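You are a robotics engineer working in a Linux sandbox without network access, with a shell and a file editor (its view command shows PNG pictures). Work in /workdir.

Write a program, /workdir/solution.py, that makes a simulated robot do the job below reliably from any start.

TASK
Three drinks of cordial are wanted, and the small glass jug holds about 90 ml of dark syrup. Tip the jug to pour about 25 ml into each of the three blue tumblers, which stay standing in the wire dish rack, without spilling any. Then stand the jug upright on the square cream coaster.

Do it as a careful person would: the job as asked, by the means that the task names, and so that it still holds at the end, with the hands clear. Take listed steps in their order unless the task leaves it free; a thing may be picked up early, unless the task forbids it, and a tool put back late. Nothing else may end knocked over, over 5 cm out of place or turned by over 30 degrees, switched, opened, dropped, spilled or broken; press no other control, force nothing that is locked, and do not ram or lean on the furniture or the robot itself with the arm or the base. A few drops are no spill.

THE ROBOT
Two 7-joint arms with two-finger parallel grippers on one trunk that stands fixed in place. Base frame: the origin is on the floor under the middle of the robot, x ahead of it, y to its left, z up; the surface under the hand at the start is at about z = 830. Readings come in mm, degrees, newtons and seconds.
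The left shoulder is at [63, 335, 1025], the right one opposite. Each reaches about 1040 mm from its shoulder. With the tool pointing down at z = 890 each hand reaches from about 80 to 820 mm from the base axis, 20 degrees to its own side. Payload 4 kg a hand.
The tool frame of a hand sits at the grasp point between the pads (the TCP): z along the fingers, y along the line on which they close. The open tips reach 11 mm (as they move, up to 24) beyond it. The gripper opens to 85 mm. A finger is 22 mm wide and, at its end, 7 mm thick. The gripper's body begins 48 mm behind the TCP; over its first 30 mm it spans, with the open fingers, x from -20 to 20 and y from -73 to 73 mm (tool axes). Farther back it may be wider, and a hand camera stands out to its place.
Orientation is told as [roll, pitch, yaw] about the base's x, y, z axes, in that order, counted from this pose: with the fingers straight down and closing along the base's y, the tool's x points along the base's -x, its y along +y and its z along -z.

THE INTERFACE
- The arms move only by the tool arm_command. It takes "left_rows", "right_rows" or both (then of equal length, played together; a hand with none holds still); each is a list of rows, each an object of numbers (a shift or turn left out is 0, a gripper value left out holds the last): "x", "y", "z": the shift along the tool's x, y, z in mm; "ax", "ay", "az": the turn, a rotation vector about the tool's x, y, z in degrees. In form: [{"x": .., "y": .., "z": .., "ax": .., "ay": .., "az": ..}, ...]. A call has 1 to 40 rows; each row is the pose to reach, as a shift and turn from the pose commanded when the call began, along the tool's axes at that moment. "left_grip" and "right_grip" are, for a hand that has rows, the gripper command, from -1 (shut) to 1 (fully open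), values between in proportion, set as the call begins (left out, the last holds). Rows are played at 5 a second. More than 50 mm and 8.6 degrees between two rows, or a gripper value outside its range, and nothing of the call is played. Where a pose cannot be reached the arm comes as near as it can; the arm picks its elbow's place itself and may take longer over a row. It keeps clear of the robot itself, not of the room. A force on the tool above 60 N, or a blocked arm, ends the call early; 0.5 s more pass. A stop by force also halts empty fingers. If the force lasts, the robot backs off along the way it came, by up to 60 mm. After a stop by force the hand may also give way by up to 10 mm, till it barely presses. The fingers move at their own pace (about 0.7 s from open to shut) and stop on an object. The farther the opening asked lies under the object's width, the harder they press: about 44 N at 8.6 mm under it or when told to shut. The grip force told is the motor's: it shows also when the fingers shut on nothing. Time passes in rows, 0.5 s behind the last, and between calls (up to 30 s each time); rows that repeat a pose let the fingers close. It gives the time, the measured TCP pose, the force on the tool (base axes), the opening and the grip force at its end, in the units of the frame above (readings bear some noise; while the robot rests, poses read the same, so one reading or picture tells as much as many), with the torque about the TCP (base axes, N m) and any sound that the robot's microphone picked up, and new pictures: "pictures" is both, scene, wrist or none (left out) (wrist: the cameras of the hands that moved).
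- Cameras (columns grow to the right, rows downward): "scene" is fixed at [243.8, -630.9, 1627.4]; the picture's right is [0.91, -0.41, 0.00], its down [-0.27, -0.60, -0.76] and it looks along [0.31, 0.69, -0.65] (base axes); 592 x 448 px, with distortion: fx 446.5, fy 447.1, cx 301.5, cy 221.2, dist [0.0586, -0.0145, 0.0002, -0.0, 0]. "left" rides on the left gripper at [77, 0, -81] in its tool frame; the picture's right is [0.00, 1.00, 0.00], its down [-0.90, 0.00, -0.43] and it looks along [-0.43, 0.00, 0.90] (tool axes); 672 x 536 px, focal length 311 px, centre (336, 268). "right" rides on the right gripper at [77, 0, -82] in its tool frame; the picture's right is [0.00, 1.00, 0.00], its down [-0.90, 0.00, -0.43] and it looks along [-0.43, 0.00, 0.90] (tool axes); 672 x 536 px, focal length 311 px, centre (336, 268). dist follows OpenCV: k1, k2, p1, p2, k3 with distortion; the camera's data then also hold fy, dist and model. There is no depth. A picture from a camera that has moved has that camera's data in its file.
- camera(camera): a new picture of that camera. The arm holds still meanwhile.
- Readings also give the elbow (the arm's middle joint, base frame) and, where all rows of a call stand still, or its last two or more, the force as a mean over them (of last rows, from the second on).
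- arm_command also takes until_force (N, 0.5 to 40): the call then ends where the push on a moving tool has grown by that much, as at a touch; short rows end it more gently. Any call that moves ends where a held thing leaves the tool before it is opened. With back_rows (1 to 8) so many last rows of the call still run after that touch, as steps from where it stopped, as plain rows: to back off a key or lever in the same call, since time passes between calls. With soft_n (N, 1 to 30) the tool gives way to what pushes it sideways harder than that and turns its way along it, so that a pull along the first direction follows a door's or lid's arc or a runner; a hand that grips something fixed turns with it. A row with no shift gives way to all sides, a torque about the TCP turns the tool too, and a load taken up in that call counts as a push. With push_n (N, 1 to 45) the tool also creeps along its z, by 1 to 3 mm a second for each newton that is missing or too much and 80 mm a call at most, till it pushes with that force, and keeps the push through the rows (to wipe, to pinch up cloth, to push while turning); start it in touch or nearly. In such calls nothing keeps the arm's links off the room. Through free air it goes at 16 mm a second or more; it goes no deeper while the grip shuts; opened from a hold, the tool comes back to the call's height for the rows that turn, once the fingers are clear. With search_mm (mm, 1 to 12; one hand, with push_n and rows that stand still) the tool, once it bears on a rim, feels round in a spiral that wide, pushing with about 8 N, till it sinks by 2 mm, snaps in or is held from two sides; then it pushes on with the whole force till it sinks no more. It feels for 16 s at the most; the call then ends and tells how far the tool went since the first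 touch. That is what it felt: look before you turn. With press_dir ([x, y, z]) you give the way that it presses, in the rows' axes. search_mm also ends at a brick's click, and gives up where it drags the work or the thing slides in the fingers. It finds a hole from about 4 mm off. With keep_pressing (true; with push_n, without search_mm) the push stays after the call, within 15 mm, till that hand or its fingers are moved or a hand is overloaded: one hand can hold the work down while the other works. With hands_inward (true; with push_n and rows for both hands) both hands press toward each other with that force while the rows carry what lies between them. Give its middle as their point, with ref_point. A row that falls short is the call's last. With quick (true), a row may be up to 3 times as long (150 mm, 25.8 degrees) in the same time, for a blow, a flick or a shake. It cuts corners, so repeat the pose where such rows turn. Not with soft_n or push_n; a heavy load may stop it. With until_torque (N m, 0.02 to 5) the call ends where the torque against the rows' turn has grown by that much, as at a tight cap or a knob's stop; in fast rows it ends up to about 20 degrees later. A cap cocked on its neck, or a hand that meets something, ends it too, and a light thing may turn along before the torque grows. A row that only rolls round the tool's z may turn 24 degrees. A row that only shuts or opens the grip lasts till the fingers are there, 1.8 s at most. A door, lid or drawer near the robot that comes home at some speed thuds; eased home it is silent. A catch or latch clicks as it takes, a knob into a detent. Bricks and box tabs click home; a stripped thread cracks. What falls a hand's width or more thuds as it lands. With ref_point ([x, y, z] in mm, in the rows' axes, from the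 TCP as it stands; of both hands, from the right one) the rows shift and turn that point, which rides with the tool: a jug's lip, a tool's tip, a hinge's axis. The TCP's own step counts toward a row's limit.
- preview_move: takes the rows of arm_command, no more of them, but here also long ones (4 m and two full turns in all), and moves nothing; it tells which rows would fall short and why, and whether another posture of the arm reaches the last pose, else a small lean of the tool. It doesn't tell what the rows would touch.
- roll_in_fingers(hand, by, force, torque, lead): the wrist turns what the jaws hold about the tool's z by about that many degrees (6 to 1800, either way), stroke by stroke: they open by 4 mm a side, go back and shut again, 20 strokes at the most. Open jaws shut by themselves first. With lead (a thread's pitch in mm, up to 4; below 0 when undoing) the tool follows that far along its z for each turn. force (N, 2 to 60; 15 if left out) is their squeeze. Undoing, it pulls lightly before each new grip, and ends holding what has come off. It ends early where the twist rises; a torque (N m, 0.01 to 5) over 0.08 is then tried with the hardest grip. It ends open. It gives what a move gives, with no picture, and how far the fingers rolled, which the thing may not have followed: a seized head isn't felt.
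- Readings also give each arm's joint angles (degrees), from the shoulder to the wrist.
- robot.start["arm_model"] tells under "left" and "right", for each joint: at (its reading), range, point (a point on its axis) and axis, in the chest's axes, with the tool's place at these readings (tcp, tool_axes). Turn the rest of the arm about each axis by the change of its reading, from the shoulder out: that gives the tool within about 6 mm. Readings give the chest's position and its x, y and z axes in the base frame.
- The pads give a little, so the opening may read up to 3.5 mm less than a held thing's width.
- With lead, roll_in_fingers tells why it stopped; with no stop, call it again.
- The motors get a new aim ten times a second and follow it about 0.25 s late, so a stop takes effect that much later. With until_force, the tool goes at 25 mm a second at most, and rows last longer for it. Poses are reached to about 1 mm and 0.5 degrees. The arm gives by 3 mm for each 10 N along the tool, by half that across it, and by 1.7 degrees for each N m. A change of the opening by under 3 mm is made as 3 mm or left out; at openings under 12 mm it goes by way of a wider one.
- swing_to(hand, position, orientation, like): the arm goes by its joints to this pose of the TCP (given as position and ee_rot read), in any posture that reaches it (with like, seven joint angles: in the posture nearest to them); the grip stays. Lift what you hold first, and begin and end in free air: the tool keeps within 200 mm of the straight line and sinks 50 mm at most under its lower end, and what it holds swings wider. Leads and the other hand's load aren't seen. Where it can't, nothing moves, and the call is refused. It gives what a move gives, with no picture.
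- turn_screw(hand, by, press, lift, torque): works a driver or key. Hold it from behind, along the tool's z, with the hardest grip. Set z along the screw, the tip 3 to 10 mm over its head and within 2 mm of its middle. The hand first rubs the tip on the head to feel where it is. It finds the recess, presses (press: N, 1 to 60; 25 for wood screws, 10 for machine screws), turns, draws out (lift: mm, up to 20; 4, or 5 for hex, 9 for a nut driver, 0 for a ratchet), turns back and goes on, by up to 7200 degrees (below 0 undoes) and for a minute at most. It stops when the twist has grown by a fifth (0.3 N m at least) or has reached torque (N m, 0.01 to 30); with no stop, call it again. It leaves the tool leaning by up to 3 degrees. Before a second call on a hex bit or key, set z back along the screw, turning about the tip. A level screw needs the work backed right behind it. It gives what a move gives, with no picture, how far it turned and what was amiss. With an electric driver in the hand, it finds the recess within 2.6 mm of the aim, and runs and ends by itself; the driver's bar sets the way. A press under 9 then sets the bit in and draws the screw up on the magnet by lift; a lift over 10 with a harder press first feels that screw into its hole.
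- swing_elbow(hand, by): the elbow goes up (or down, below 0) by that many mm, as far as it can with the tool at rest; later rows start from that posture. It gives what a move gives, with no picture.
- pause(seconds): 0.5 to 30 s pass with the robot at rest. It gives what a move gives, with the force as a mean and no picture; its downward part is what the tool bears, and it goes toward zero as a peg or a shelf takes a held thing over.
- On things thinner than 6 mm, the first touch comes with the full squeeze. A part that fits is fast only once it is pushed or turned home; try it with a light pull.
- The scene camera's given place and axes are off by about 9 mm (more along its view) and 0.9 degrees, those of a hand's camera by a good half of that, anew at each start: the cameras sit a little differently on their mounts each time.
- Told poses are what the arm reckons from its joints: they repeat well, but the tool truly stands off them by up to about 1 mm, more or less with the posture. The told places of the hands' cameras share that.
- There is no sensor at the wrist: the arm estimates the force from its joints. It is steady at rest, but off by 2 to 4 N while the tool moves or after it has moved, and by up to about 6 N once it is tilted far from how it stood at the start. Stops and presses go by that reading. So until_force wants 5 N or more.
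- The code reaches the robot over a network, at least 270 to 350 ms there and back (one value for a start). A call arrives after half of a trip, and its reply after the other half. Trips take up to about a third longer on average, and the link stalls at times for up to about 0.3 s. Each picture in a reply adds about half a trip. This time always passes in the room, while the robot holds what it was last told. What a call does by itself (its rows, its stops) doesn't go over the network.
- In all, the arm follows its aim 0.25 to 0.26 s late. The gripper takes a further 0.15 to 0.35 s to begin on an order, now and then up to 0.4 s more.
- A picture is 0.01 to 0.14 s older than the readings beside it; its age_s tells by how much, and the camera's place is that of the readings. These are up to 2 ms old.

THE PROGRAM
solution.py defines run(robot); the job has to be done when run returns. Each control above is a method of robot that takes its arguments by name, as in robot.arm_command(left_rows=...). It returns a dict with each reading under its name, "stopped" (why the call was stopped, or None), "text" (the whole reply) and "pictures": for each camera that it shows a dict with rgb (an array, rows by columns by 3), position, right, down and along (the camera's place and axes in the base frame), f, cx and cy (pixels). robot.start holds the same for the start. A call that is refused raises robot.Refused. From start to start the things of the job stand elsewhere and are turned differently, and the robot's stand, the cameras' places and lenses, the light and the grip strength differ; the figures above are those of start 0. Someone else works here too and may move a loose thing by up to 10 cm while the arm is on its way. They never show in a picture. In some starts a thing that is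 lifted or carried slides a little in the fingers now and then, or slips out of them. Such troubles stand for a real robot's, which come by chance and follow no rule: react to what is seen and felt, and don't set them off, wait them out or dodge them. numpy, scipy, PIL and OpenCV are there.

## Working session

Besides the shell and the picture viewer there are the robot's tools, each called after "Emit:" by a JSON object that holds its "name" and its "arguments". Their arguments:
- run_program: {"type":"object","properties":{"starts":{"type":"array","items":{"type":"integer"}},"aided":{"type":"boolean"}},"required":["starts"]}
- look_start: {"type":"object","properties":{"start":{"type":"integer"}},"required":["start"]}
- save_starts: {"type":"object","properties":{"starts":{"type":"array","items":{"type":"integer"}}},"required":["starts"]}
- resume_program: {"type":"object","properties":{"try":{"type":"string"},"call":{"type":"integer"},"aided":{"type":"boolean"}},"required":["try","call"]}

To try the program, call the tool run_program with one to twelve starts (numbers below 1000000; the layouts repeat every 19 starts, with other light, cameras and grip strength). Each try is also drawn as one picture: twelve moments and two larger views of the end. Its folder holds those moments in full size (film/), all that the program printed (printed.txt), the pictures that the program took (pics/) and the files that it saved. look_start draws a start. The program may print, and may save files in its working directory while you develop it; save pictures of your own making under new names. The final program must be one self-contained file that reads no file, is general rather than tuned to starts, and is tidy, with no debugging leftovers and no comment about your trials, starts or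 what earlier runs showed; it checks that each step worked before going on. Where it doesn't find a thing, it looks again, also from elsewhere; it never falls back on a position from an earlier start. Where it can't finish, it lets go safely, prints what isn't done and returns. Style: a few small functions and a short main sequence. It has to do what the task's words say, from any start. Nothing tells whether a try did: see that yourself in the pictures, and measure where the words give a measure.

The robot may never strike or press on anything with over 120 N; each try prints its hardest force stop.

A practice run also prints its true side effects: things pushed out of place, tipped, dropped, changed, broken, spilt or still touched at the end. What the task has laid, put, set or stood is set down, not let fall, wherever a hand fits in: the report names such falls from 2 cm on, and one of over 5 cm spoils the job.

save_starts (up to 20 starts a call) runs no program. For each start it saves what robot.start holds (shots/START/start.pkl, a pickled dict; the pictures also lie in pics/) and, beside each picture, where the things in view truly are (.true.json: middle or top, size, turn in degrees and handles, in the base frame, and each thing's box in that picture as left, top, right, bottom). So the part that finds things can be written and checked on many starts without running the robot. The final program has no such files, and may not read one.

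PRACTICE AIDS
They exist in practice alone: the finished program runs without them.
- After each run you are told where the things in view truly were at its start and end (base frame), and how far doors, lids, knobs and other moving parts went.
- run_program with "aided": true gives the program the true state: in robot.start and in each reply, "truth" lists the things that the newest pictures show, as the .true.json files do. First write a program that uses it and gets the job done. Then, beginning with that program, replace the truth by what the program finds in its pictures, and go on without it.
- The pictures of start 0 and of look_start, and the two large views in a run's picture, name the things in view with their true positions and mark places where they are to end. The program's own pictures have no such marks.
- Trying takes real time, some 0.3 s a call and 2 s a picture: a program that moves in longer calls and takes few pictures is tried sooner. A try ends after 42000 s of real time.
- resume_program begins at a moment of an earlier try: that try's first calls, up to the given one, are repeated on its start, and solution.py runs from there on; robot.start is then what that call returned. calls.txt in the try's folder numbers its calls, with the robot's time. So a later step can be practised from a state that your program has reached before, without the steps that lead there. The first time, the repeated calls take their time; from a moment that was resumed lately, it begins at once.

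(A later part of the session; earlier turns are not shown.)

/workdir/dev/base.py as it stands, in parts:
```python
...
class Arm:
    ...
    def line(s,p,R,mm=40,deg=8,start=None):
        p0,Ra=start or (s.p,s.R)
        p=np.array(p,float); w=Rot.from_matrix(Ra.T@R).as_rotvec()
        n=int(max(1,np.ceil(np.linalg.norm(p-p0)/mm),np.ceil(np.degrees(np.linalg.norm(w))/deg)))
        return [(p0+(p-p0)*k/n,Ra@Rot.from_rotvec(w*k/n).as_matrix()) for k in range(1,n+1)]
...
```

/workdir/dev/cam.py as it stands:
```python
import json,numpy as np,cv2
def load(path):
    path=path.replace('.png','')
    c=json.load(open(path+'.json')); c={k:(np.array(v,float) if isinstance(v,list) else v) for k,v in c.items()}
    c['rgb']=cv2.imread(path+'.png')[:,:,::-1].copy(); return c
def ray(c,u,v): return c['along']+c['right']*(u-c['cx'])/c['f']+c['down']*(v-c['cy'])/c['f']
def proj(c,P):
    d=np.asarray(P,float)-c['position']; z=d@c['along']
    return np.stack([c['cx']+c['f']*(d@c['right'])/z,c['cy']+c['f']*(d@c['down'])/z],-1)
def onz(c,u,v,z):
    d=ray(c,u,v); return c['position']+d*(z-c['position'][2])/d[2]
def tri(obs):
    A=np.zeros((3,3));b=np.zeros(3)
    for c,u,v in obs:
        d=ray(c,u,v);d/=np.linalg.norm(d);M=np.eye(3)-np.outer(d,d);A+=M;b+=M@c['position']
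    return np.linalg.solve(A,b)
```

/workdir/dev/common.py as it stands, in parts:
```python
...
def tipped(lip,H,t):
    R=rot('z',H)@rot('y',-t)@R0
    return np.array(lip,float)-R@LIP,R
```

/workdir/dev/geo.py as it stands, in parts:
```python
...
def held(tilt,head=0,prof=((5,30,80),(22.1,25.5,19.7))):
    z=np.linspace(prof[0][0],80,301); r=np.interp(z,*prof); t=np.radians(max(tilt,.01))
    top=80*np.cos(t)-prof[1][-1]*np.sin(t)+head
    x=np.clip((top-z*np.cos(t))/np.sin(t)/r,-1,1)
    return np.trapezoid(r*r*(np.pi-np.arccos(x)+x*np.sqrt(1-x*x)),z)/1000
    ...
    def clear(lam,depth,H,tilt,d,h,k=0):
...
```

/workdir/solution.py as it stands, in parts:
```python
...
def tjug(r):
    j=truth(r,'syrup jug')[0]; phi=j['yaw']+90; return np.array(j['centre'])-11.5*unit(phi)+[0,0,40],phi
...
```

```bash
cd /workdir; cat > dev/main.py <<'E'
"""Pour three drinks of syrup from the glass jug into the blue tumblers, then stand the jug on the coaster.

The left hand takes the jug from above, with the handle on the side away from its camera, and tips it
about its lip. How much stays in the jug follows from how far it is tipped.
Lengths are in mm, angles in degrees, places in the base frame.
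"""
from dataclasses import dataclass
from itertools import chain

import cv2
import numpy as np
from scipy.ndimage import map_coordinates
from scipy.spatial.transform import Rotation

# The robot: tool axes with the fingers down, the hand's camera in the tool frame, an elbow-up posture.
UP = np.array([0.0, 0.0, 1.0])
SHOULDER = np.array([63.0, 335.0, 1025.0])
DOWN = np.diag([-1.0, 1.0, -1.0])
TCP = np.zeros(3)
CAMERA = np.array([77.0, 0.0, -81.0])
ELBOW_UP = [30, 15, 0, 70, 0, 95, 120]
LOOKOUTS = [(420, 100, 1100), (420, -120, 1100), (600, 280, 1100), (540, 20, 1100), (440, 380, 1100)]

# The things: sizes and heights, and the jug's lip in the tool frame while it is held.
COUNTER = 830.0
COASTER_TOP, COASTER_HALF = COUNTER + 8, 42.5
TUMBLER_RIM, TUMBLER_RADIUS = COUNTER + 158, 34.0
JUG_HEIGHT, JUG_WIDTH, RIM_INNER, RIM_OUTER = 80.0, 56.0, 19.3, 22.3
GRIP_DEPTH = 39.0
LIP = np.array([RIM_OUTER, 0.0, -GRIP_DEPTH])

# The syrup: ml in a drink, and ml that stay in the jug against its tilt.
DRINKS, DRINK, NOMINAL_FILL = 3, 25.0, 90.0
KEPT = ([6, 13, 24, 38, 56, 67.5, 78.5, 91, 105], [98, 91, 85, 78, 70, 65, 60, 53, 44])


class Setback(Exception):
    """A step didn't work."""


@dataclass
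class Job:
    jug: np.ndarray = None
    row: np.ndarray = None
    coaster: np.ndarray = None
    syrup: float = NOMINAL_FILL
    poured: int = 0
    standing: bool = False


# ---- Geometry ----

def unit(angle):
    angle = np.radians(angle)
    return np.stack([np.cos(angle), np.sin(angle), 0 * angle], -1)


def bearing(vector):
    return np.degrees(np.arctan2(vector[..., 1], vector[..., 0]))


def heading(point):
    return bearing(point - SHOULDER)


def span(vector):
    return np.hypot(vector[..., 0], vector[..., 1])


def axes(yaw, tilt):
    return Rotation.from_euler("yz", [-tilt, yaw], degrees=True).as_matrix() @ DOWN


def circle(radius, count):
    return radius * unit(np.arange(count) * 360 / count)


def grid(centre, half, step):
    ticks = np.arange(-half, half + step / 2, step)
    return centre + np.stack(np.meshgrid(ticks, ticks, [0.0]), -1).reshape(-1, 3)


def worktop(height, reach):
    points = grid(np.array([550.0, 0.0, height]), 520, 5)
    return points[(points[:, 0] > 240) & (span(points - SHOULDER) < reach)]


def peak(points, scores):
    scores = np.nan_to_num(scores)
    return points[scores.argmax()], scores.max()


# ---- Seeing ----

class View:
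    """A hand camera's picture, read at points of the base frame."""

    def __init__(self, picture, frame=DOWN, camera_error=TCP):
        self.picture, self.frame = picture, frame
        self.eye = np.array(picture["position"]) + frame @ camera_error
        logs = np.log(cv2.GaussianBlur(picture["rgb"].astype(np.float32), (0, 0), 0.7) + 8)
        tint = logs[..., 2] - logs[..., 0]
        self.layers = {"light": logs[..., 1], "blue": np.clip((tint - np.median(tint) - 0.15) / 0.2, 0, 1)}

    def read(self, centres, pattern, layer="light"):
        """Values at a pattern of points about each centre; NaN outside the picture."""
        camera, rays = self.picture, centres[:, None] + pattern - self.eye
        scale = camera["f"] / np.maximum(rays @ camera["along"], 1e-3)
        pixels = [camera["cy"] + scale * (rays @ camera["down"]), camera["cx"] + scale * (rays @ camera["right"])]
        return map_coordinates(self.layers[layer], pixels, order=1, cval=np.nan)


def spot(view, points, sign, core, surround, contrast):
    """Where a patch is lighter (sign 1) or darker (-1) than its surround on nearly all sides, or None."""
    inside = np.sort(sign * view.read(points, circle(core, 8)))[:, 1]
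    outside = np.min([sign * view.read(points, circle(radius, 16)) for radius in surround], 0)
    place, score = peak(points, inside - np.quantile(outside, 0.93, axis=1))
    return place if score > contrast else None


def spot_jug(view):
    place = spot(view, worktop(COUNTER + JUG_HEIGHT - 20, 720), -1, 8, (22, 32, 44), 1.2)
    return None if place is None else place + 20 * UP


def spot_coaster(view):
    place = spot(view, worktop(COASTER_TOP, 800), 1, 34, (66,), 0.6)
    return None if place is None else fit_coaster(view, place, 0.7)


def spot_tumblers(view, least=0.3):
    """The middles of the tumblers' rims from left to right, or None."""
    points, rims = worktop(TUMBLER_RIM, 1000), []
    scores = tumbler_scores(view, points)
    for _ in range(DRINKS):
        rim, score = peak(points, scores)
        if score < least:
            return None
        scores[span(points - rim) < 2 * TUMBLER_RADIUS] = 0
        near = grid(rim, 6, 1)
        rims.append(peak(near, tumbler_scores(view, near))[0])
    return np.array(sorted(rims, key=lambda rim: -rim[1]))


def tumbler_scores(view, points):
    """How much each point looks like the middle of a blue disc whose far edge stands out."""
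    far = unit(bearing(points - view.eye)[:, None] + np.linspace(-75, 75, 15))
    edge = sum(view.read(points, (TUMBLER_RADIUS - band) * far, "blue")
               - view.read(points, (TUMBLER_RADIUS + band) * far, "blue") for band in (1, 3, 5)) / 3
    return edge.mean(1) * view.read(points, circle(20, 12), "blue").mean(1)


def fit_coaster(view, guess, least):
    """The middle of a light square near the guess, or None if a smaller share of its outline shows."""
    normals, along = np.repeat([0, 90, 180, 270], 10), np.tile(np.linspace(-36, 36, 10), 4)[:, None]
    for half, step, band in ((30, 3, 4.0), (4, 1, 1.5)):
        points, scores = grid(guess, half, step), []
        for turn in np.arange(0, 90, 1.5 * step):
            inner, outer = (view.read(points, r * unit(normals + turn) + along * unit(normals + turn + 90))
                            for r in (COASTER_HALF - band, COASTER_HALF + band))
            scores.append(np.nan_to_num(np.clip(2 * (inner - outer), 0, 1)).mean(1))
        guess, score = peak(points, np.max(scores, 0))
    return guess if score > least else None


def fit_rim(view, guess, half=24):
    """The middle of the jug's rim, an even grey ring, at the height of the guess, and how well it fits."""
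    for reach, step, band in ((half, 1.0, 1.1), (1.0, 0.2, 0.6)):
        points = grid(guess, reach, step)
        inside, inner, outer, outside = (view.read(points, circle(radius + offset, 48))
                                         for radius in (RIM_INNER, RIM_OUTER) for offset in (-band, band))
        edges = np.minimum(abs(inner - inside), 0.3) + np.minimum(abs(outer - outside), 0.5)
        guess, score = peak(points, (edges - 0.6 * np.minimum(abs(outer - inner), 0.5)).mean(1))
    return guess, score


def handle_bearing(views, rim):
    """The way in which a bar stands out from the jug in all views."""
    angles = np.arange(0, 360, 2.0)
    across = np.linspace(-7, 7, 15)[:, None] * unit(angles + 90)[:, None]
    marks = []
    for view in views:
        strips = np.array([view.read(rim - 8 * UP + r * unit(angles), across) for r in np.arange(29, 50)])
        steps = np.diff(strips.reshape(3, 7, len(angles), -1).mean(1))
        marks.append(np.sqrt(np.maximum(abs(steps).sum(-1) - abs(steps.sum(-1)), 0)).mean(0))
    handle_bearing.marks = np.array(marks)
    return peak(angles, np.fmin.reduce(marks) + np.nanmean(marks, 0))[0]


def syrup_volume(view, rim):
    """The ml in the jug, from how far under the rim the syrup meets the far wall."""
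    levels = np.arange(44, 66, 0.2)
    radii = (22.6 - 0.13 * (levels - 55))[:, None, None]
    centres, far = rim + np.outer(levels - JUG_HEIGHT, UP), unit(bearing(rim - view.eye) + np.linspace(-35, 35, 29))
    steps = view.read(centres, (radii + 0.5) * far) - view.read(centres, (radii - 0.5) * far)
    level, contrast = peak(levels, np.median(steps, 1))
    return 89 + 1.63 * (level - 55) if contrast > 0.25 else NOMINAL_FILL


# ---- Moving ----

class Hand:
    """The left hand. A state is (x, y, z, yaw, tilt) of a point ref that rides with the tool."""

    def __init__(self, robot):
        self.robot, self.reply = robot, robot.start
        self.camera_error, self.calibrated, self.loaded = np.zeros(3), False, False

    def pose(self):
        turn = Rotation.from_euler("xyz", self.reply["left_ee_rot"], degrees=True).as_matrix()
        return np.array(self.reply["left_position"]), turn @ DOWN

    def state(self, ref=TCP):
        tcp, frame = self.pose()
        yaw = heading(tcp) + (bearing(frame[:, 1]) - 90 - heading(tcp)) % 360
        return np.array([*(tcp + frame @ ref), yaw, np.degrees(np.arctan2(frame[:, 2] @ unit(yaw), -frame[2, 2]))])

    def row(self, state, ref):
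        (tcp, frame), goal = self.pose(), axes(*state[3:])
        shift = frame.T @ (state[:3] - goal @ ref - tcp)
        turn = Rotation.from_matrix(frame.T @ goal).as_rotvec(degrees=True)
        return dict(zip(("x", "y", "z", "ax", "ay", "az"), map(float, [*shift, *turn])))

    def play(self, states, ref=TCP, **options):
        """Go through the states. Tells whether a touch that until_force waited for ended the move."""
        for first in range(0, len(states), 40):
            part = states[first:first + 40]
            self.reply = self.robot.arm_command(left_rows=[self.row(state, ref) for state in part], **options)
            if self.loaded and self.reply["left_opening"] < JUG_WIDTH - 8:
                self.loaded = False
                raise Setback("the jug slipped out of the fingers")
            if self.reply["stopped"] and "until_force" in options:
                return True
            if self.reply["stopped"] or np.linalg.norm(list(self.row(part[-1], ref).values())) > 6:
                raise Setback(self.reply["stopped"] or "the arm fell short of its aim")
        return False

    def move(self, point, yaw, tilt=0.0, ref=TCP, mm=36.0, deg=8.0, **options):
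        """Go straight to a state with an easy start and end, by at most mm and deg a row."""
        start, goal = self.state(ref), np.array([*point, yaw, tilt])
        turn = np.hypot(*(goal - start)[3:])
        way = np.linalg.norm((goal - start)[:3]) + np.radians(turn) * np.linalg.norm(ref)
        steps = np.r_[0.3, 0.7, np.ones(max(0, int(max(way / mm, turn / deg)) - 1)), 0.7, 0.3]
        return self.play(start + np.outer(np.cumsum(steps) / steps.sum(), goal - start), ref, **options)

    def grip(self, command):
        self.loaded = False
        self.play([self.state()] * 6, left_grip=command)
        return self.reply["left_opening"]

    def look(self):
        return View(self.robot.camera(camera="left")["pictures"]["left"], self.pose()[1], self.camera_error)

    def look_down(self, point, yaw):
        """A view from nearly straight above a point."""
        self.move(point + 140 * UP, yaw, ref=CAMERA - [20, 0, 0])
        return self.look()

    def withdraw(self):
        """Back out from under the shelf, or rise, and bring the hand upright over the open worktop."""
        x, y, z, yaw, tilt = self.state()
        if tilt > 10:
            self.move([x - 170, y, 1070], yaw, min(tilt, 40), mm=25, deg=5)
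        elif z < 1000:
            self.move([x, y, 1000], yaw, mm=20)
        self.move([min(x, 480), max(y, -120), 1045], yaw, mm=28, deg=6)


def make_room(hand):
    """Park the right arm at its own side and bring the left one into its elbow-up posture."""
    robot = hand.robot
    robot.swing_to(hand="right", position=[420, -520, 1200], orientation=[0, 0, -60],
                   like=robot.start["right_joint angles"])
    hand.reply = robot.swing_to(hand="left", position=[400, 100, 1150], orientation=[0, 0, 20], like=ELBOW_UP)


def search(hand, spotter, name, views=()):
    """Find a thing in the given views, else from one lookout after another."""
    def tour():
        hand.withdraw()
        for lookout in np.array(LOOKOUTS, float):
            hand.move(lookout, heading(lookout) + 40, mm=28)
            yield hand.look()

    for view in chain(views, tour()):
        place = spotter(view)
        if place is not None:
            return place
    raise Setback(f"{name} could not be found")


# ---- The steps ----

def survey_jug(hand, guess):
    """The rim's middle and the handle's bearing from three views, or None if these disagree.

    The views also tell how the camera sits on its mount; its depth is set once, by the jug on the counter.
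    """
    views = [hand.look_down(guess, heading(guess) + turn) for turn in (100, 180, 260)]
    fits = max(([fit_rim(view, guess + depth * UP) for view in views] for depth in np.arange(-15, 16, 1.5)),
               key=lambda fits: sum(score for _, score in fits))
    seen = np.concatenate([rim for rim, _ in fits] + [[0.0 if hand.calibrated else guess[2]]])
    model = np.vstack([np.c_[np.eye(3), -view.frame] for view in views] + [np.eye(6)[5 if hand.calibrated else 2]])
    solution = np.linalg.lstsq(model, seen, rcond=None)[0]
    survey_jug.info = (abs(model @ solution - seen).max(), [score for _, score in fits])
    if abs(model @ solution - seen).max() > 2 or min(score for _, score in fits) < 0.3:
        return None
    hand.camera_error, hand.calibrated = hand.camera_error + solution[3:], True
    views = [View(view.picture, view.frame, hand.camera_error) for view in views]
    return solution[:3], handle_bearing(views, solution[:3])


def take_jug(hand, job):
    sighting = survey_jug(hand, job.jug)
    if sighting is None:
        job.jug = search(hand, spot_jug, "the jug")
        raise Setback("the jug did not stand where it was last seen")
    job.jug, handle = sighting
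    yaw = heading(job.jug) + np.clip((handle - heading(job.jug)) % 360, 25, 335)
    hand.move(job.jug + 30 * UP, yaw)
    view = hand.look()
    rim, score = fit_rim(view, job.jug, 6)
    if span(rim - job.jug) > 3.5 or score < 0.25:
        raise Setback("the jug has moved")
    if job.poured == 0:
        job.syrup = syrup_volume(view, rim)
    if hand.move(job.jug - GRIP_DEPTH * UP, yaw, mm=10, until_force=10):
        raise Setback("the fingers met something on their way down")
    if abs(hand.grip(0) - JUG_WIDTH) > 4:
        raise Setback("the fingers did not close on the jug's belly")
    hand.loaded = True
    hand.move(job.jug + 100 * UP, yaw, mm=15)
    hand.withdraw()


def survey_tumblers(hand, job):
    """With the jug in hand, the tumblers' rims from close by."""
    for side in (40, 0, 80):
        middle = np.median(job.row, 0)
        hand.withdraw()
        hand.move([480, middle[1] + side, 1045], heading(middle) + 25, mm=25)
        hand.move(middle + [-40, side, 110], heading(middle) + 20, 38, mm=20, deg=4)
        rims = spot_tumblers(hand.look(), 0.6)
        if rims is not None:
            return rims
    job.row = search(hand, spot_tumblers, "the tumblers")
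    raise Setback("the tumblers did not stand where they were last seen")


def pouring_state(rim, tilt):
    """The lip's state over a tumbler: the stream clings to the jug, so the lip is short of the middle."""
    yaw = heading(rim) + 20
    height = np.interp(tilt, [30, 50, 60, 76, 100], [92, 66, 58, 58, 78])
    return np.array([*(rim - 12 * unit(yaw) + height * UP), yaw, tilt])


def pour_drink(hand, job):
    """Pour into the next tumbler, if it still stands where it was seen."""
    rim = job.row[job.poured]
    start, end = np.interp([job.syrup, job.syrup - DRINK], *KEPT) - [12, 0]
    over = pouring_state(rim, start)
    hand.move(over[:3], *over[3:], ref=LIP, mm=14, deg=2)
    if not np.nanmax(tumbler_scores(hand.look(), grid(rim, 16, 2)), initial=0) > 0.6:
        return False
    tilts = np.r_[np.linspace(start, end, 23)[1:], [end] * 13, np.linspace(end, end - 11, 6)[1:], [end - 12] * 10]
    job.poured, job.syrup = job.poured + 1, job.syrup - DRINK
    hand.play([pouring_state(rim, tilt) for tilt in tilts], LIP)
    return True


def pour_drinks(hand, job):
    for _ in range(4):
        job.row = survey_tumblers(hand, job)
        while pour_drink(hand, job):
            if job.poured == DRINKS:
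                return hand.withdraw()
    raise Setback("a tumbler was not under the jug")


def set_down(hand, place, yaw):
    """Lower the jug until it stands on the place, let go and rise."""
    standing = place + (JUG_HEIGHT - GRIP_DEPTH) * UP
    touched = hand.move(standing - 12 * UP, yaw, mm=3, until_force=6)
    if not touched or hand.state()[2] > standing[2] + 12:
        raise Setback("the jug did not come to stand")
    hand.grip(1)
    hand.move(place + 150 * UP, yaw, mm=15)


def stand_jug(hand, job):
    yaw = 60
    hand.move([480, job.coaster[1], 1030], yaw, mm=28, deg=6)
    for _ in range(4):
        hand.move(job.coaster + 45 * unit(yaw) + 170 * UP, yaw, mm=28)
        job.coaster = search(hand, spot_coaster, "the coaster", [hand.look()])
        hand.move(job.coaster + 170 * UP, yaw, mm=28)
        blocked = hand.move(job.coaster + 65 * UP, yaw, mm=20, until_force=10)
        seen = fit_coaster(hand.look(), job.coaster, 0.4)
        if not blocked and seen is not None and span(seen - job.coaster) < 6:
            break
        hand.move(job.coaster + 170 * UP, yaw, mm=20)
    else:
        raise Setback("the jug could not be brought over the coaster")
    job.jug = job.coaster + JUG_HEIGHT * UP
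    set_down(hand, job.coaster, yaw)
    view = hand.look_down(job.jug, yaw)
    job.jug, score = fit_rim(view, job.jug)
    seen = fit_coaster(view, job.coaster, 0.4)
    if seen is None or score < 0.25 or span(job.jug - seen) > 15:
        raise Setback("the jug does not stand in the middle of the coaster")
    job.standing = True


def let_go(hand, job):
    """Put the jug back where it last stood if it is in hand, and take the open hand clear."""
    if hand.loaded:
        hand.withdraw()
        yaw = hand.state()[3]
        hand.move(job.jug + 90 * UP, yaw, mm=25)
        hand.move(job.jug - 15 * UP, yaw, mm=15, until_force=10)
        set_down(hand, job.jug - JUG_HEIGHT * UP, yaw)
    hand.grip(1)
    hand.withdraw()


def attempt(hand, job):
    """Do what is left of the job."""
    if not hand.loaded:
        take_jug(hand, job)
    if job.poured < DRINKS:
        pour_drinks(hand, job)
    stand_jug(hand, job)


def run(robot):
    hand, job = Hand(robot), Job()
    views = [View(robot.start["pictures"][side]) for side in ("right", "left")]
    try:
        make_room(hand)
        job.jug = search(hand, spot_jug, "the jug", views)
        job.row = search(hand, spot_tumblers, "the tumblers", views)
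        job.coaster = search(hand, spot_coaster, "the coaster", views)
        for _ in range(6):
            try:
                attempt(hand, job)
                break
            except Setback as setback:
                print("Setback:", setback)
                if not hand.loaded:
                    hand.grip(1)
                hand.withdraw()
        let_go(hand, job)
    except (Setback, robot.Refused) as setback:
        print("Stopped:", setback)
    if not job.standing:
        print(f"Not done: {DRINKS - job.poured} drinks are still to pour, and the jug is not on the coaster.")
E
cat > dev/tail.py <<'E'

# ---- dev tail ----
import pickle, sys
np.set_printoptions(precision=1, suppress=True, linewidth=200)
RECORD = []
def _truth(name):
    for r in RECORD[::-1]:
        t = [t for t in r.get('truth') or [] if t['name'] == name] if r['pic'] else []
        if t: return t
def _tjug():
    j = _truth('syrup jug')
    if not j: return np.zeros(3), 0
    phi = j[0]['yaw'] + 90; return np.array(j[0]['centre']) - 11.5 * unit(phi) + [0, 0, 40], phi
class Proxy:
    def __init__(s, r): s.r, s.start, s.Refused = r, r.start, r.Refused
    def __getattr__(s, name):
        def call(**k):
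            rep = getattr(s.r, name)(**k)
            rec = dict(RECORD[-1]) if name == 'camera' and RECORD else {}
            rec.update({a: b for a, b in rep.items() if a != 'pictures'})
            f = sys._getframe(1); tags = []
            while f: tags.append(f.f_code.co_name); f = f.f_back
            rec.update(call=name, pic=bool(rep.get('pictures')), tag='/'.join(t for t in tags[::-1] if t in globals() and t not in ('run', '_run', 'attempt')), cam=getattr(HAND[0], 'camera_error', None) if HAND else None)
            RECORD.append(rec); pickle.dump(RECORD, open('record.pkl', 'wb'))
            return rep
        return call
HAND = []
_init = Hand.__init__
def _i(s, r): _init(s, r); HAND.append(s)
Hand.__init__ = _i
def _wrap(name, after):
    f = globals()[name]
    def g(*a, **k):
        out = f(*a, **k); after(out, *a); return out
    globals()[name] = g
def _sj(out, hand, guess):
    j, phi = _tjug(); m, sc = survey_jug.info
    print('survey misfit %.2f sc' % m, (np.array(sc) * 100).astype(int), 'cam', hand.camera_error, None if out is None else '%s handle %.0f' % (out[0] - j, (out[1] - phi + 180) % 360 - 180))
_wrap('survey_jug', _sj)
def _sv(out, view, rim):
    print('volume %.1f hover' % out, (rim - _tjug()[0])[:2], '%.2f' % fit_rim(view, rim, 1)[1])
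    if STOP == 'hover': raise SystemExit
_wrap('syrup_volume', _sv)
def _st(out, hand, job):
    T = _truth('plastic tumbler')
    print('tumblers', *([(p - min((np.array(t['centre']) for t in T), key=lambda c: span(c - p)))[:2] for p in out] if T else out))
    if STOP == 'tumblers': raise SystemExit
_wrap('survey_tumblers', _st)
_run = run
def run(robot):
    try: _run(Proxy(robot))
    except SystemExit: pass
E
mk(){ (cat dev/main.py; echo "STOP='$1'"; cat dev/tail.py) > solution.py; }; declare -f mk > dev/mk.sh; mk hover
cat > dev/t1.py <<'E'
import sys,json,time; sys.path.insert(0,'dev')
from cam import load; from main import *; from jv import tjug
def things(n,cam='right'): return json.load(open(f'shots/{n}/pics/000_{cam}.true.json'))['things']
f=lambda p,t: 'None' if p is None else str(np.round(p-t)[...,:2].astype(int).tolist())
for n in range(19):
    T=things(n)+things(n,'left'); j,phi=tjug({'truth':T}); s=''
    co=np.array([t for t in T if t['name']=='pulp coaster'][0]['centre'])
    tum=np.array(sorted([t['centre'] for t in things(n) if t['name']=='plastic tumbler'],key=lambda p:-p[1]))
    for cam in ('right','left'):
        v=View(load(f'shots/{n}/pics/000_{cam}'))
        s+=' | jug %-10s co %-10s tum %s'%(f(spot_jug(v),j),f(spot_coaster(v),co),f(spot_tumblers(v),tum))
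    print(n,s)
E
python dev/t1.py
```

```text
0  | jug [0, -11]   co [7, -2]    tum [[14, -5], [13, -8], [12, -10]] | jug None       co [12, 7]    tum None
1  | jug [9, -3]    co [1, -3]    tum [[1, -1], [1, -1], [1, 0]] | jug [4, -8]    co [-6, -7]   tum None
2  | jug [-4, 8]    co None       tum [[-12, 0], [-63, -9], [-44, 0]] | jug [-9, -2]   co [-13, -1]  tum None
3  | jug [8, -10]   co [0, -17]   tum None | jug [3, -5]    co [12, 1]    tum None
4  | jug [10, 1]    co [3, -8]    tum [[5, -2], [7, -2], [9, -2]] | jug None       co [-4, -4]   tum [[7, -7], [7, -9], [7, -6]]
5  | jug [4, 5]     co [-6, 7]    tum [[-5, 8], [-5, 9], [-5, 9]] | jug [4, 0]     co [1, 3]     tum None
6  | jug [-1, 2]    co [4, 2]     tum [[10, 3], [9, 2], [8, 1]] | jug None       co [3, 3]     tum None
7  | jug [1, 6]     co [-2, 2]    tum [[-2, 3], [-17, -2], [-3, 4]] | jug None       co [3, 4]     tum None
8  | jug [6, 2]     co [7, -5]    tum [[15, -1], [16, -3], [17, -4]] | jug [1, -3]    co [1, -5]    tum None
9  | jug [1, -5]    co [-3, 0]    tum [[0, 0], [0, -1], [-1, -1]] | jug [-9, -15]  co [-2, -7]   tum None
10  | jug [9, -8]    co [-4, -22]  tum [[-15, -14], [-14, -11], [-13, -8]] | jug [-1, -3]   co [-1, -3]   tum None
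11  | jug [4, 7]     co [-6, -9]   tum [[-18, -6], [-44, -6], [-23, 4]] | jug [-1, 2]    co [-7, -5]   tum None
12  | jug [-8, -2]   co [-8, 2]    tum [[-8, 3], [-7, 5], [-6, 6]] | jug [2, -12]   co [-2, -3]   tum None
13  | jug [3, 8]     co [3, -5]    tum [[7, -3], [7, -3], [7, -3]] | jug None       co [-10, 4]   tum None
14  | jug [-2, -4]   co [0, -3]    tum [[5, -3], [-24, -7], [1, -7]] | jug None       co [8, -6]    tum None
15  | jug [5, 8]     co None       tum [[10, 4], [9, 4], [8, 3]] | jug [-5, 8]    co [-10, 9]   tum None
16  | jug [4, -2]    co [7, -5]    tum [[1, -8], [-2, -8], [-5, -7]] | jug [4, -7]    co [4, 2]     tum None
17  | jug [4, 0]     co None       tum [[-9, 1], [-12, 1], [-10, 1]] | jug None       co [-6, -2]   tum None
18  | jug [5, -8]    co [-8, -10]  tum [[-9, -11], [-9, -4], [-7, -3]] | jug None       co [-4, -5]   tum None
```

```bash
cd /workdir; python - <<'E'
s=open('dev/main.py').read()
s=s.replace("LOOKOUTS = [(420, 100, 1100), (420, -120, 1100), (600, 280, 1100), (540, 20, 1100), (440, 380, 1100)]","LOOKOUTS = [(420, 100, 0), (620, 0, 38), (420, -120, 0), (600, 280, 0), (440, 380, 0)]  # x, y, tilt")
s=s.replace("""        for lookout in np.array(LOOKOUTS, float):
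            hand.move(lookout, heading(lookout) + 40, mm=28)
""","""        for x, y, tilt in LOOKOUTS:
            lookout = np.array([x, y, 1100.0])
            hand.move(lookout, heading(lookout) + 30, tilt, mm=28, deg=5)
""")
open('dev/main.py','w').write(s)
E
. dev/mk.sh; mk hover
```

```text
(no output)
```

Emit:
{"name": "run_program", "arguments": {"starts": [8,18,3], "aided": true}}

```text
start 8: the program ran to its end; ended at 27 s after 10 calls; force stops 0; side effects: none; picture: runs/018_start8/film.png
truly, at the start (base frame, mm): syrup jug middle [353.0, 87.0, 870.0], turned 176.0 degrees; plastic tumbler middle [758.0, 70.0, 913.0], turned 0.0 degrees; plastic tumbler middle [758.0, -10.0, 913.0], turned 0.0 degrees; plastic tumbler middle [758.0, -90.0, 913.0], turned 0.0 degrees; pulp coaster middle [581.0, 340.0, 837.0], turned 145.0 degrees; induction hob right up button middle [355.0, 255.0, 838.0], slid to -0.0 (shut 0.0, open 2.0); induction hob right down button middle [355.0, 295.0, 838.0], slid to -0.0 (shut 0.0, open 2.0); induction hob right zone button middle [355.0, 345.0, 838.0], slid to -0.0 (shut 0.0, open 2.0); induction hob power button middle [355.0, 165.0, 838.0], slid to -0.0 (shut 0.0, open 2.0); skimmer middle [748.0, -120.0, 1369.0], turned -90.0 degrees; dish cloth middle [504.0, -52.0, 831.0], its own corners [[395.0, 87.0, 831.0], [391.0, -180.0, 831.0], [605.0, -187.0, 831.0], [609.0, 80.0, 832.0]], 100% lying open; wooden spatula middle [752.0, -229.0, 1331.0], turned -90.0 degrees; chopstick pot middle [668.0, -30.0, 903.0], turned 0.0 degrees; pot brush middle [760.0, -20.0, 1439.0], turned -90.0 degrees; induction hob left up button middle [355.0, 525.0, 838.0], slid to -0.0 (shut 0.0, open 2.0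)
truly, at the end (base frame, mm): syrup jug middle [353.0, 87.0, 870.0], turned 176.0 degrees; plastic tumbler middle [758.0, 70.0, 913.0], turned 0.0 degrees; plastic tumbler middle [758.0, -10.0, 913.0], turned 0.0 degrees; plastic tumbler middle [758.0, -90.0, 913.0], turned 0.0 degrees; pulp coaster middle [581.0, 340.0, 837.0], turned 145.0 degrees; induction hob right up button middle [355.0, 255.0, 838.0], slid to -0.0 (shut 0.0, open 2.0); induction hob right down button middle [355.0, 295.0, 838.0], slid to -0.0 (shut 0.0, open 2.0); dish cloth middle [504.0, -52.0, 831.0], its own corners [[395.0, 87.0, 831.0], [391.0, -180.0, 831.0], [605.0, -187.0, 831.0], [609.0, 80.0, 832.0]], 100% lying open; induction hob right zone button middle [355.0, 345.0, 838.0], slid to -0.0 (shut 0.0, open 2.0); chopstick pot middle [668.0, -30.0, 903.0], turned 0.0 degrees; kitchen tap middle [750.0, -522.0, 986.0], turned to -0.0 degrees (shut 0.0, open 28.0); dish rack middle [718.0, -50.0, 892.0], turned -90.0 degrees; induction hob left up button middle [355.0, 525.0, 838.0], slid to -0.0 (shut 0.0, open 2.0); steel cup middle [698.0, -170.0, 888.0], turned 0.0 degrees
truly, parts that move: induction hob right up button slides from 0 (shut) to 2 (open) mm: -0 at the start, -0 to -0 on the way, -0 at the end; induction hob right down button slides from 0 (shut) to 2 (open) mm: -0 at the start, -0 to -0 on the way, -0 at the end; induction hob right zone button slides from 0 (shut) to 2 (open) mm: -0 at the start, -0 to -0 on the way, -0 at the end; induction hob power button slides from 0 (shut) to 2 (open) mm: -0 at the start, -0 to -0 on the way, -0 at the end; induction hob left up button slides from 0 (shut) to 2 (open) mm: -0 at the start, -0 to -0 on the way, -0 at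 the end; kitchen tap turns from 0 (shut) to 28 (open) degrees: -0 at the start, -0 to -0 on the way, -0 at the end; chopstick drawer slides from 0 (shut) to 351 (open) mm: 0 at the start, 0 to 0 on the way, 0 at the end; induction hob left down button slides from 0 (shut) to 2 (open) mm: -0 at the start, -0 to -0 on the way, -0 at the end
survey misfit 0.27 sc [48 52 53] cam [-0.4  1.7  6. ] [-0.   1.4  0. ] handle -180
volume 89.3 hover [0.4 1.8] 0.50

start 18: the program ran to its end; ended at 20 s after 10 calls; force stops 0; side effects: none; picture: runs/018_start18/film.png
truly, at the start (base frame, mm): syrup jug middle [334.0, -206.0, 870.0], turned 85.0 degrees; plastic tumbler middle [758.0, -30.0, 913.0], turned 0.0 degrees; plastic tumbler middle [758.0, -110.0, 913.0], turned 0.0 degrees; plastic tumbler middle [758.0, -190.0, 913.0], turned 0.0 degrees; pulp coaster middle [490.0, 167.0, 837.0], turned -68.0 degrees; induction hob power button middle [355.0, 65.0, 838.0], slid to -0.0 (shut 0.0, open 2.0); induction hob right up button middle [355.0, 155.0, 838.0], slid to -0.0 (shut 0.0, open 2.0); induction hob right down button middle [355.0, 195.0, 838.0], slid to -0.0 (shut 0.0, open 2.0); skimmer middle [748.0, -220.0, 1369.0], turned -90.0 degrees; wooden spatula middle [752.0, -329.0, 1331.0], turned -90.0 degrees; induction hob right zone button middle [355.0, 245.0, 838.0], slid to -0.0 (shut 0.0, open 2.0); dish cloth middle [504.0, -152.0, 831.0], its own corners [[395.0, -13.0, 831.0], [391.0, -280.0, 831.0], [605.0, -287.0, 831.0], [609.0, -20.0, 832.0]], 100% lying open; chopstick pot middle [668.0, -130.0, 903.0], turned 0.0 degrees; steel cup middle [698.0, -270.0, 888.0], turned 0.0 degrees
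truly, at the end (base frame, mm): syrup jug middle [334.0, -206.0, 870.0], turned 85.0 degrees; plastic tumbler middle [758.0, -30.0, 913.0], turned 0.0 degrees; plastic tumbler middle [758.0, -110.0, 913.0], turned 0.0 degrees; plastic tumbler middle [758.0, -190.0, 913.0], turned 0.0 degrees; pulp coaster middle [490.0, 167.0, 837.0], turned -68.0 degrees; dish cloth middle [504.0, -152.0, 831.0], its own corners [[395.0, -13.0, 831.0], [391.0, -280.0, 831.0], [605.0, -287.0, 831.0], [609.0, -20.0, 832.0]], 100% lying open; induction hob power button middle [355.0, 65.0, 838.0], slid to -0.0 (shut 0.0, open 2.0); chopstick pot middle [668.0, -130.0, 903.0], turned 0.0 degrees; steel cup middle [698.0, -270.0, 888.0], turned 0.0 degrees; induction hob right up button middle [355.0, 155.0, 838.0], slid to -0.0 (shut 0.0, open 2.0); dish rack middle [718.0, -150.0, 892.0], turned -90.0 degrees; wooden spatula middle [752.0, -329.0, 1331.0], turned -90.0 degrees; induction hob right down button middle [355.0, 195.0, 838.0], slid to -0.0 (shut 0.0, open 2.0)
truly, parts that move: induction hob power button slides from 0 (shut) to 2 (open) mm: -0 at the start, -0 to -0 on the way, -0 at the end; induction hob right up button slides from 0 (shut) to 2 (open) mm: -0 at the start, -0 to -0 on the way, -0 at the end; induction hob right down button slides from 0 (shut) to 2 (open) mm: -0 at the start, -0 to -0 on the way, -0 at the end; induction hob right zone button slides from 0 (shut) to 2 (open) mm: -0 at the start, -0 to -0 on the way, -0 at the end; chopstick drawer slides from 0 (shut) to 351 (open) mm: 0 at the start, 0 to 0 on the way, 0 at the end
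survey misfit 0.15 sc [55 54 59] cam [  3.    2.2 -10.5] [ 1.  -0.3  0. ] handle 1
volume 89.3 hover [ 0.6 -0.1] 0.52

start 3: the program ran to its end; ended at 33 s after 15 calls; force stops 0; side effects: none; picture: runs/018_start3/film.png
truly, at the start (base frame, mm): syrup jug middle [303.0, -68.0, 870.0], turned -80.0 degrees; plastic tumbler middle [758.0, 20.0, 913.0], turned 0.0 degrees; plastic tumbler middle [758.0, -60.0, 913.0], turned 0.0 degrees; plastic tumbler middle [758.0, -140.0, 913.0], turned 0.0 degrees; pulp coaster middle [575.0, 229.0, 837.0], turned 154.0 degrees; induction hob power button middle [355.0, 115.0, 838.0], slid to -0.0 (shut 0.0, open 2.0); induction hob right up button middle [355.0, 205.0, 838.0], slid to -0.0 (shut 0.0, open 2.0); induction hob right down button middle [355.0, 245.0, 838.0], slid to -0.0 (shut 0.0, open 2.0); induction hob right zone button middle [355.0, 295.0, 838.0], slid to -0.0 (shut 0.0, open 2.0); dish cloth middle [504.0, -102.0, 831.0], its own corners [[395.0, 37.0, 831.0], [391.0, -230.0, 831.0], [605.0, -237.0, 831.0], [609.0, 30.0, 832.0]], 100% lying open; skimmer middle [748.0, -170.0, 1369.0], turned -90.0 degrees; wooden spatula middle [752.0, -279.0, 1331.0], turned -90.0 degrees; chopstick pot middle [668.0, -80.0, 903.0], turned 0.0 degrees
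truly, at the end (base frame, mm): syrup jug middle [303.0, -68.0, 870.0], turned -80.0 degrees; plastic tumbler middle [758.0, 20.0, 913.0], turned 0.0 degrees; plastic tumbler middle [758.0, -60.0, 913.0], turned 0.0 degrees; plastic tumbler middle [758.0, -140.0, 913.0], turned 0.0 degrees; pulp coaster middle [575.0, 229.0, 837.0], turned 154.0 degrees; induction hob power button middle [355.0, 115.0, 838.0], slid to -0.0 (shut 0.0, open 2.0); dish cloth middle [504.0, -102.0, 831.0], its own corners [[395.0, 37.0, 831.0], [391.0, -230.0, 831.0], [605.0, -237.0, 831.0], [609.0, 30.0, 832.0]], 100% lying open; chopstick drawer middle [441.0, -60.0, 710.0], slid to 0.0 (shut 0.0, open 351.0); induction hob right up button middle [355.0, 205.0, 838.0], slid to -0.0 (shut 0.0, open 2.0); induction hob right down button middle [355.0, 245.0, 838.0], slid to -0.0 (shut 0.0, open 2.0); chopstick pot middle [668.0, -80.0, 903.0], turned 0.0 degrees; induction hob right zone button middle [355.0, 295.0, 838.0], slid to -0.0 (shut 0.0, open 2.0); kitchen tap middle [750.0, -572.0, 986.0], turned to -0.0 degrees (shut 0.0, open 28.0); wooden spatula middle [752.0, -279.0, 1331.0], turned -90.0 degrees; steel cup middle [698.0, -220.0, 888.0], turned 0.0 degrees; dish rack middle [718.0, -100.0, 892.0], turned -90.0 degrees
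truly, parts that move: induction hob power button slides from 0 (shut) to 2 (open) mm: -0 at the start, -0 to -0 on the way, -0 at the end; induction hob right up button slides from 0 (shut) to 2 (open) mm: -0 at the start, -0 to -0 on the way, -0 at the end; induction hob right down button slides from 0 (shut) to 2 (open) mm: -0 at the start, -0 to -0 on the way, -0 at the end; induction hob right zone button slides from 0 (shut) to 2 (open) mm: -0 at the start, -0 to -0 on the way, -0 at the end; chopstick drawer slides from 0 (shut) to 351 (open) mm: 0 at the start, 0 to 0 on the way, 0 at the end; induction hob left up button slides from 0 (shut) to 2 (open) mm: -0 at the start, -0 to -0 on the way, -0 at the end; kitchen tap turns from 0 (shut) to 28 (open) degrees: -0 at the start, -0 to -0 on the way, -0 at the end
survey misfit 0.41 sc [56 46 46] cam [4.7 1.3 3. ] [-1.7 -1.1  0. ] handle 0
volume 91.0 hover [-1.5 -0.9] 0.49
```

```bash
cd /workdir; cat > dev/lib.py <<'E'
import sys,pickle,glob; sys.path.insert(0,'/workdir/dev')
from cam import load,proj; from main import *; from jv import tjug; from rec import pose
np.set_printoptions(precision=1,suppress=True,linewidth=200)
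def record(d):
    R=pickle.load(open(d+'/record.pkl','rb')); files=sorted(glob.glob(d+'/pics/*_left.png'))[1:]; k=0
    for r in R:
        if r['pic']: r['file']=files[k] if k<len(files) else None; k+=1
    return R
def pics(d,tag=''): return [r for r in record(d) if r['pic'] and tag in r['tag']]
def cam(d): return record(d)[-1]['cam']
def view(r,e): return View(load(r['file']),pose(r)[1],e)
def rect(v,c,half=60,S=3,gamma=.6):
    g=np.arange(-half,half,1/S); X,Y=np.meshgrid(g,g); p=dict(v.picture,position=v.eye)
    uv=proj(p,c+np.stack([X,-Y,0*X],-1)).astype(np.float32)
    return (255*(cv2.remap(p['rgb'][:,:,::-1].copy(),uv[...,0],uv[...,1],cv2.INTER_CUBIC)/255.)**gamma).astype(np.uint8)
if __name__=='__main__':
  for d in sys.argv[1:]:
    print(d)
    for r in record(d):
        p,R=pose(r); j=[t for t in r.get('truth') or [] if t['name']=='syrup jug'] if r['pic'] else []; js=''
        if j: j=j[0]; js='jug %s tilt %d/%.1f'%(np.round(R.T@(np.array(j['centre'])-p),1),j['tilt'],np.degrees(np.arccos(min(1,-R[2,2]))))
        print('%-40s %5.1f %s q4 %3.0f q7 %4.0f F %s op %.1f'%(r['tag'][-40:]+'*'*r['pic'],r['clock'],np.round(p).astype(int),r['left_joint angles'][3],r['left_joint angles'][6],np.round(r['left_ft_force']).astype(int),r['left_opening']),js,(r['stopped'] or '')[:70])
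E
cat > dev/t7.py <<'E'
from lib import *
rows=[]
for d in sys.argv[1:]:
    R=pics(d,'survey_jug')[:3]; V=[view(r,cam(d)) for r in R]; j,phi=tjug(R[0]); b=handle_bearing(V,j)
    plot=np.full((360,720,3),255,np.uint8); cv2.line(plot,(int(phi%360*2),0),(int(phi%360*2),360),(0,0,0))
    for m,c in zip(handle_bearing.marks,((255,0,0),(0,160,0),(0,0,255))):
        cv2.polylines(plot,[np.c_[np.arange(len(m))*720/len(m),359-np.nan_to_num(m)*200].astype(np.int32)],False,c)
    rows.append(np.hstack([rect(v,j-8*UP) for v in V]+[plot]))
cv2.imwrite('pics/a.png',np.vstack(rows))
E
python dev/t7.py runs/018_start{8,18,3}
```

```text
(no output)
```

View /workdir/pics/a.png

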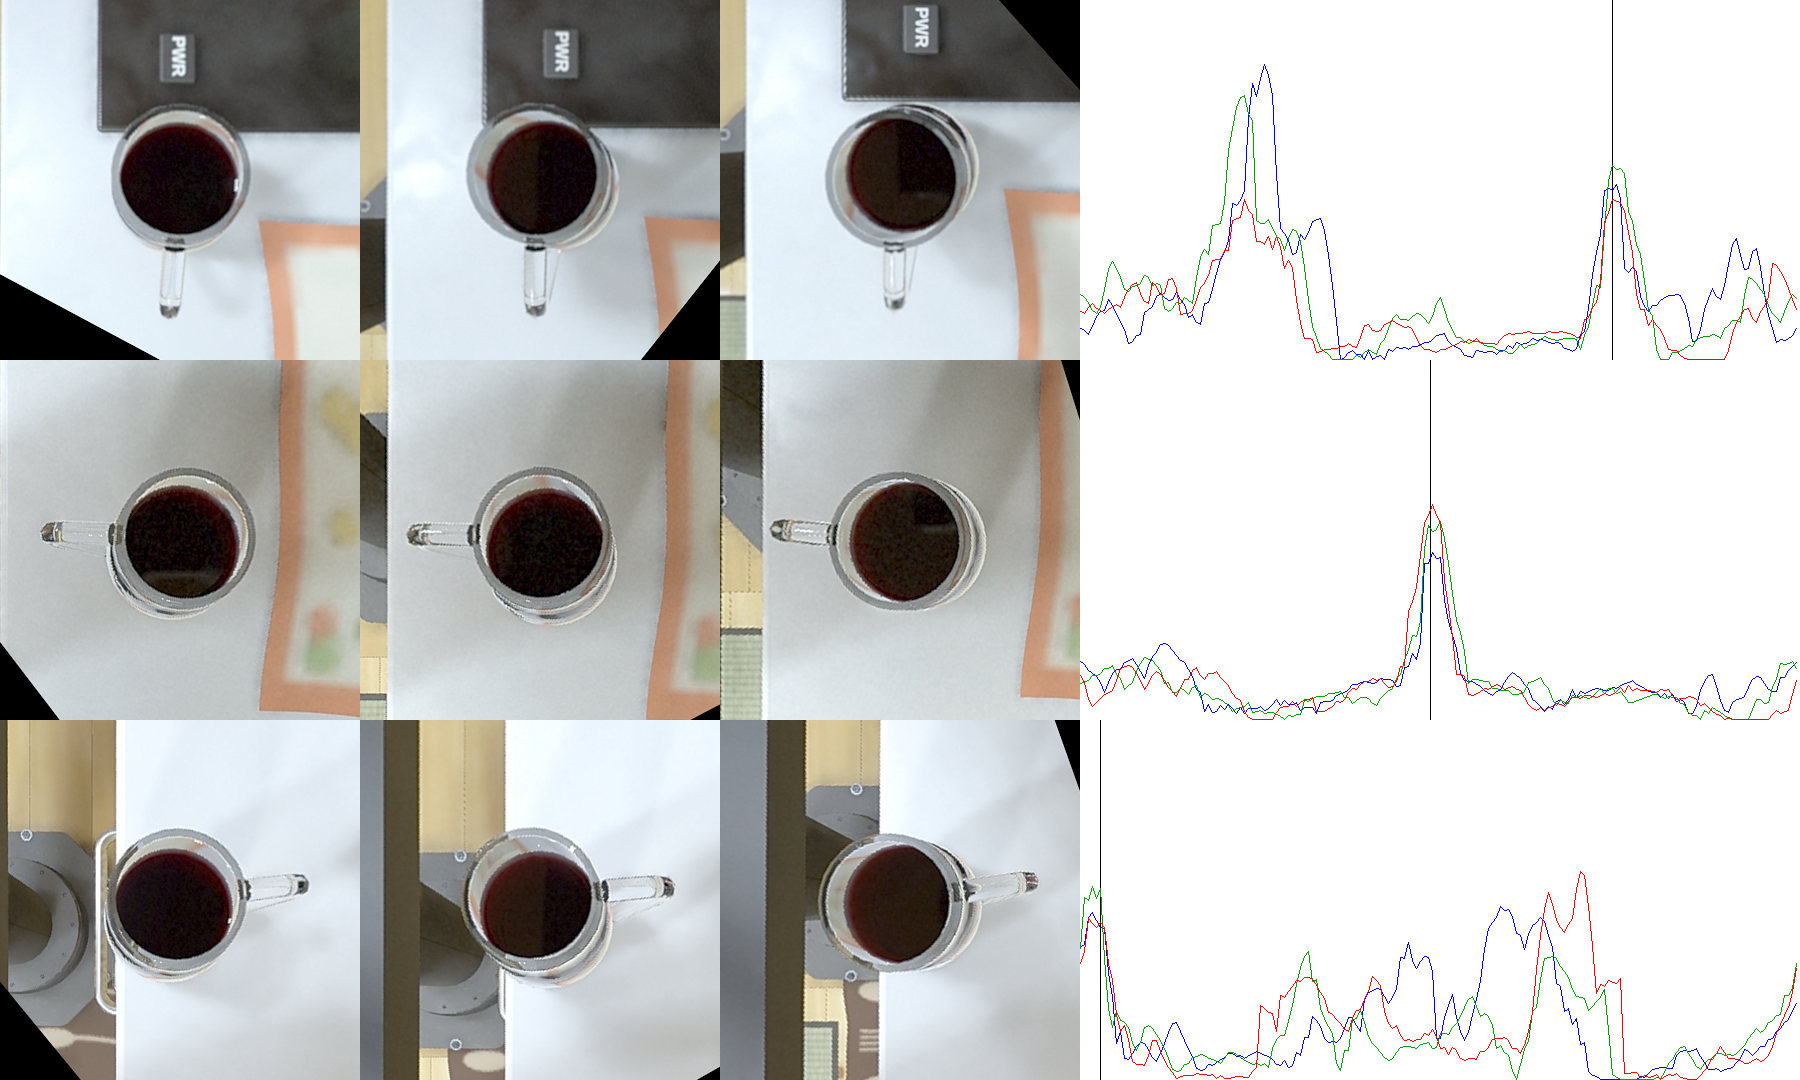

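```bash
cd /workdir; python - <<'E'
s=open('dev/main.py').read()
a=s.index('def handle_bearing'); b=s.index('def syrup_volume')
s=s[:a]+'''def handle_bearing(views, rim):
    """The way in which a bar stands out from the rim: unlike the things below, it looks alike in all views."""
    angles, radii = np.arange(0, 360, 2.0), np.arange(20, 49, 1.0)[:, None, None]
    spokes = (rim + radii * unit(angles) - 0.3 * (radii - 20) * UP).reshape(-1, 3)
    across = np.linspace(-7, 7, 15)[:, None] * unit(np.tile(angles, len(radii)) + 90)[:, None]
    strips = np.array([view.read(spokes, across) for view in views])
    flanks = strips[..., [0, -1]]
    darker = np.fmin.reduce(flanks.min(-1, keepdims=True) - strips, 0)
    lighter = np.fmin.reduce(strips - flanks.max(-1, keepdims=True), 0)
    marks = np.clip(np.maximum(darker, lighter), 0, CAP)[:, 3:-3].mean(-1).reshape(len(radii), -1)
    handle_bearing.marks = np.array([marks[:6].mean(0),marks[6:21].mean(0),marks[21:].mean(0)])*1.7/CAP; handle_bearing.score=marks.mean(0)/CAP
    return peak(angles, marks.mean(0))[0]
CAP=0.3


'''+s[b:]
open('dev/main.py','w').write(s)
E
python dev/t7.py runs/018_start{8,18,3}; cat > dev/t8.py <<'E'
from lib import *; import main, rec
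def show(d,V,j,phi):
    s=''
    for cap in (.1,.2,.4):
        main.CAP=cap; b=handle_bearing(V,j); m=handle_bearing.score; a=np.arange(0,360,2.); near=abs((a-phi+180)%360-180)<20
        s+=' | err %4.0f true %.2f other %.2f'%((b-phi+180)%360-180,np.nanmax(m[near]),np.nanmax(m[~near]))
    print(d[5:],s)
for d in ['017_start0','017_start6','017_start2','017_start3','017_start15','016_start5','016_start14']:
    d='runs/'+d; R=[r for r in rec.record(d) if r['tag'].startswith('orbit')]; j,phi=tjug(R[0]); V=[view(r,np.zeros(3)) for r in R]
    fits=max(([fit_rim(v,j+h*UP) for v in V] for h in np.arange(-9,10,1.5)),key=lambda f:sum(s for _,s in f))
    for v,(p,_) in zip(V,fits): v.eye=v.eye+j-p
    show(d,V,j,phi)
for d in sorted(glob.glob('runs/01[89]*')+glob.glob('runs/0[2-9]*')):
    R=pics(d,'survey_jug')[:3]
    if len(R)==3 and R[0].get('truth'):
        V=[view(r,cam(d)) for r in R]; j,phi=tjug(R[0]); show(d,V,fit_rim(V[0],j,4)[0],phi)
E
python dev/t8.py
```

```text
017_start0  | err   -1 true 0.12 other 0.08 | err   -1 true 0.08 other 0.06 | err   11 true 0.05 other 0.03
017_start6  | err   -4 true 0.06 other 0.04 | err   -6 true 0.04 other 0.04 | err  168 true 0.03 other 0.03
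017_start2  | err    1 true 0.07 other 0.06 | err    1 true 0.06 other 0.03 | err    1 true 0.04 other 0.03
017_start3  | err   -4 true 0.10 other 0.04 | err   -4 true 0.07 other 0.04 | err   -4 true 0.04 other 0.02
017_start15  | err    6 true 0.20 other 0.07 | err    6 true 0.18 other 0.06 | err    6 true 0.14 other 0.04
016_start5  | err    2 true 0.16 other 0.05 | err   -2 true 0.12 other 0.04 | err   -2 true 0.08 other 0.04
016_start14  | err    2 true 0.16 other 0.06 | err    0 true 0.12 other 0.05 | err    0 true 0.08 other 0.04
018_start18  | err   -1 true 0.17 other 0.11 | err   -1 true 0.15 other 0.07 | err    1 true 0.10 other 0.03
018_start3  | err  -10 true 0.11 other 0.06 | err    0 true 0.09 other 0.04 | err    0 true 0.07 other 0.03
018_start8  | err    2 true 0.20 other 0.07 | err    2 true 0.14 other 0.06 | err    2 true 0.09 other 0.04
```

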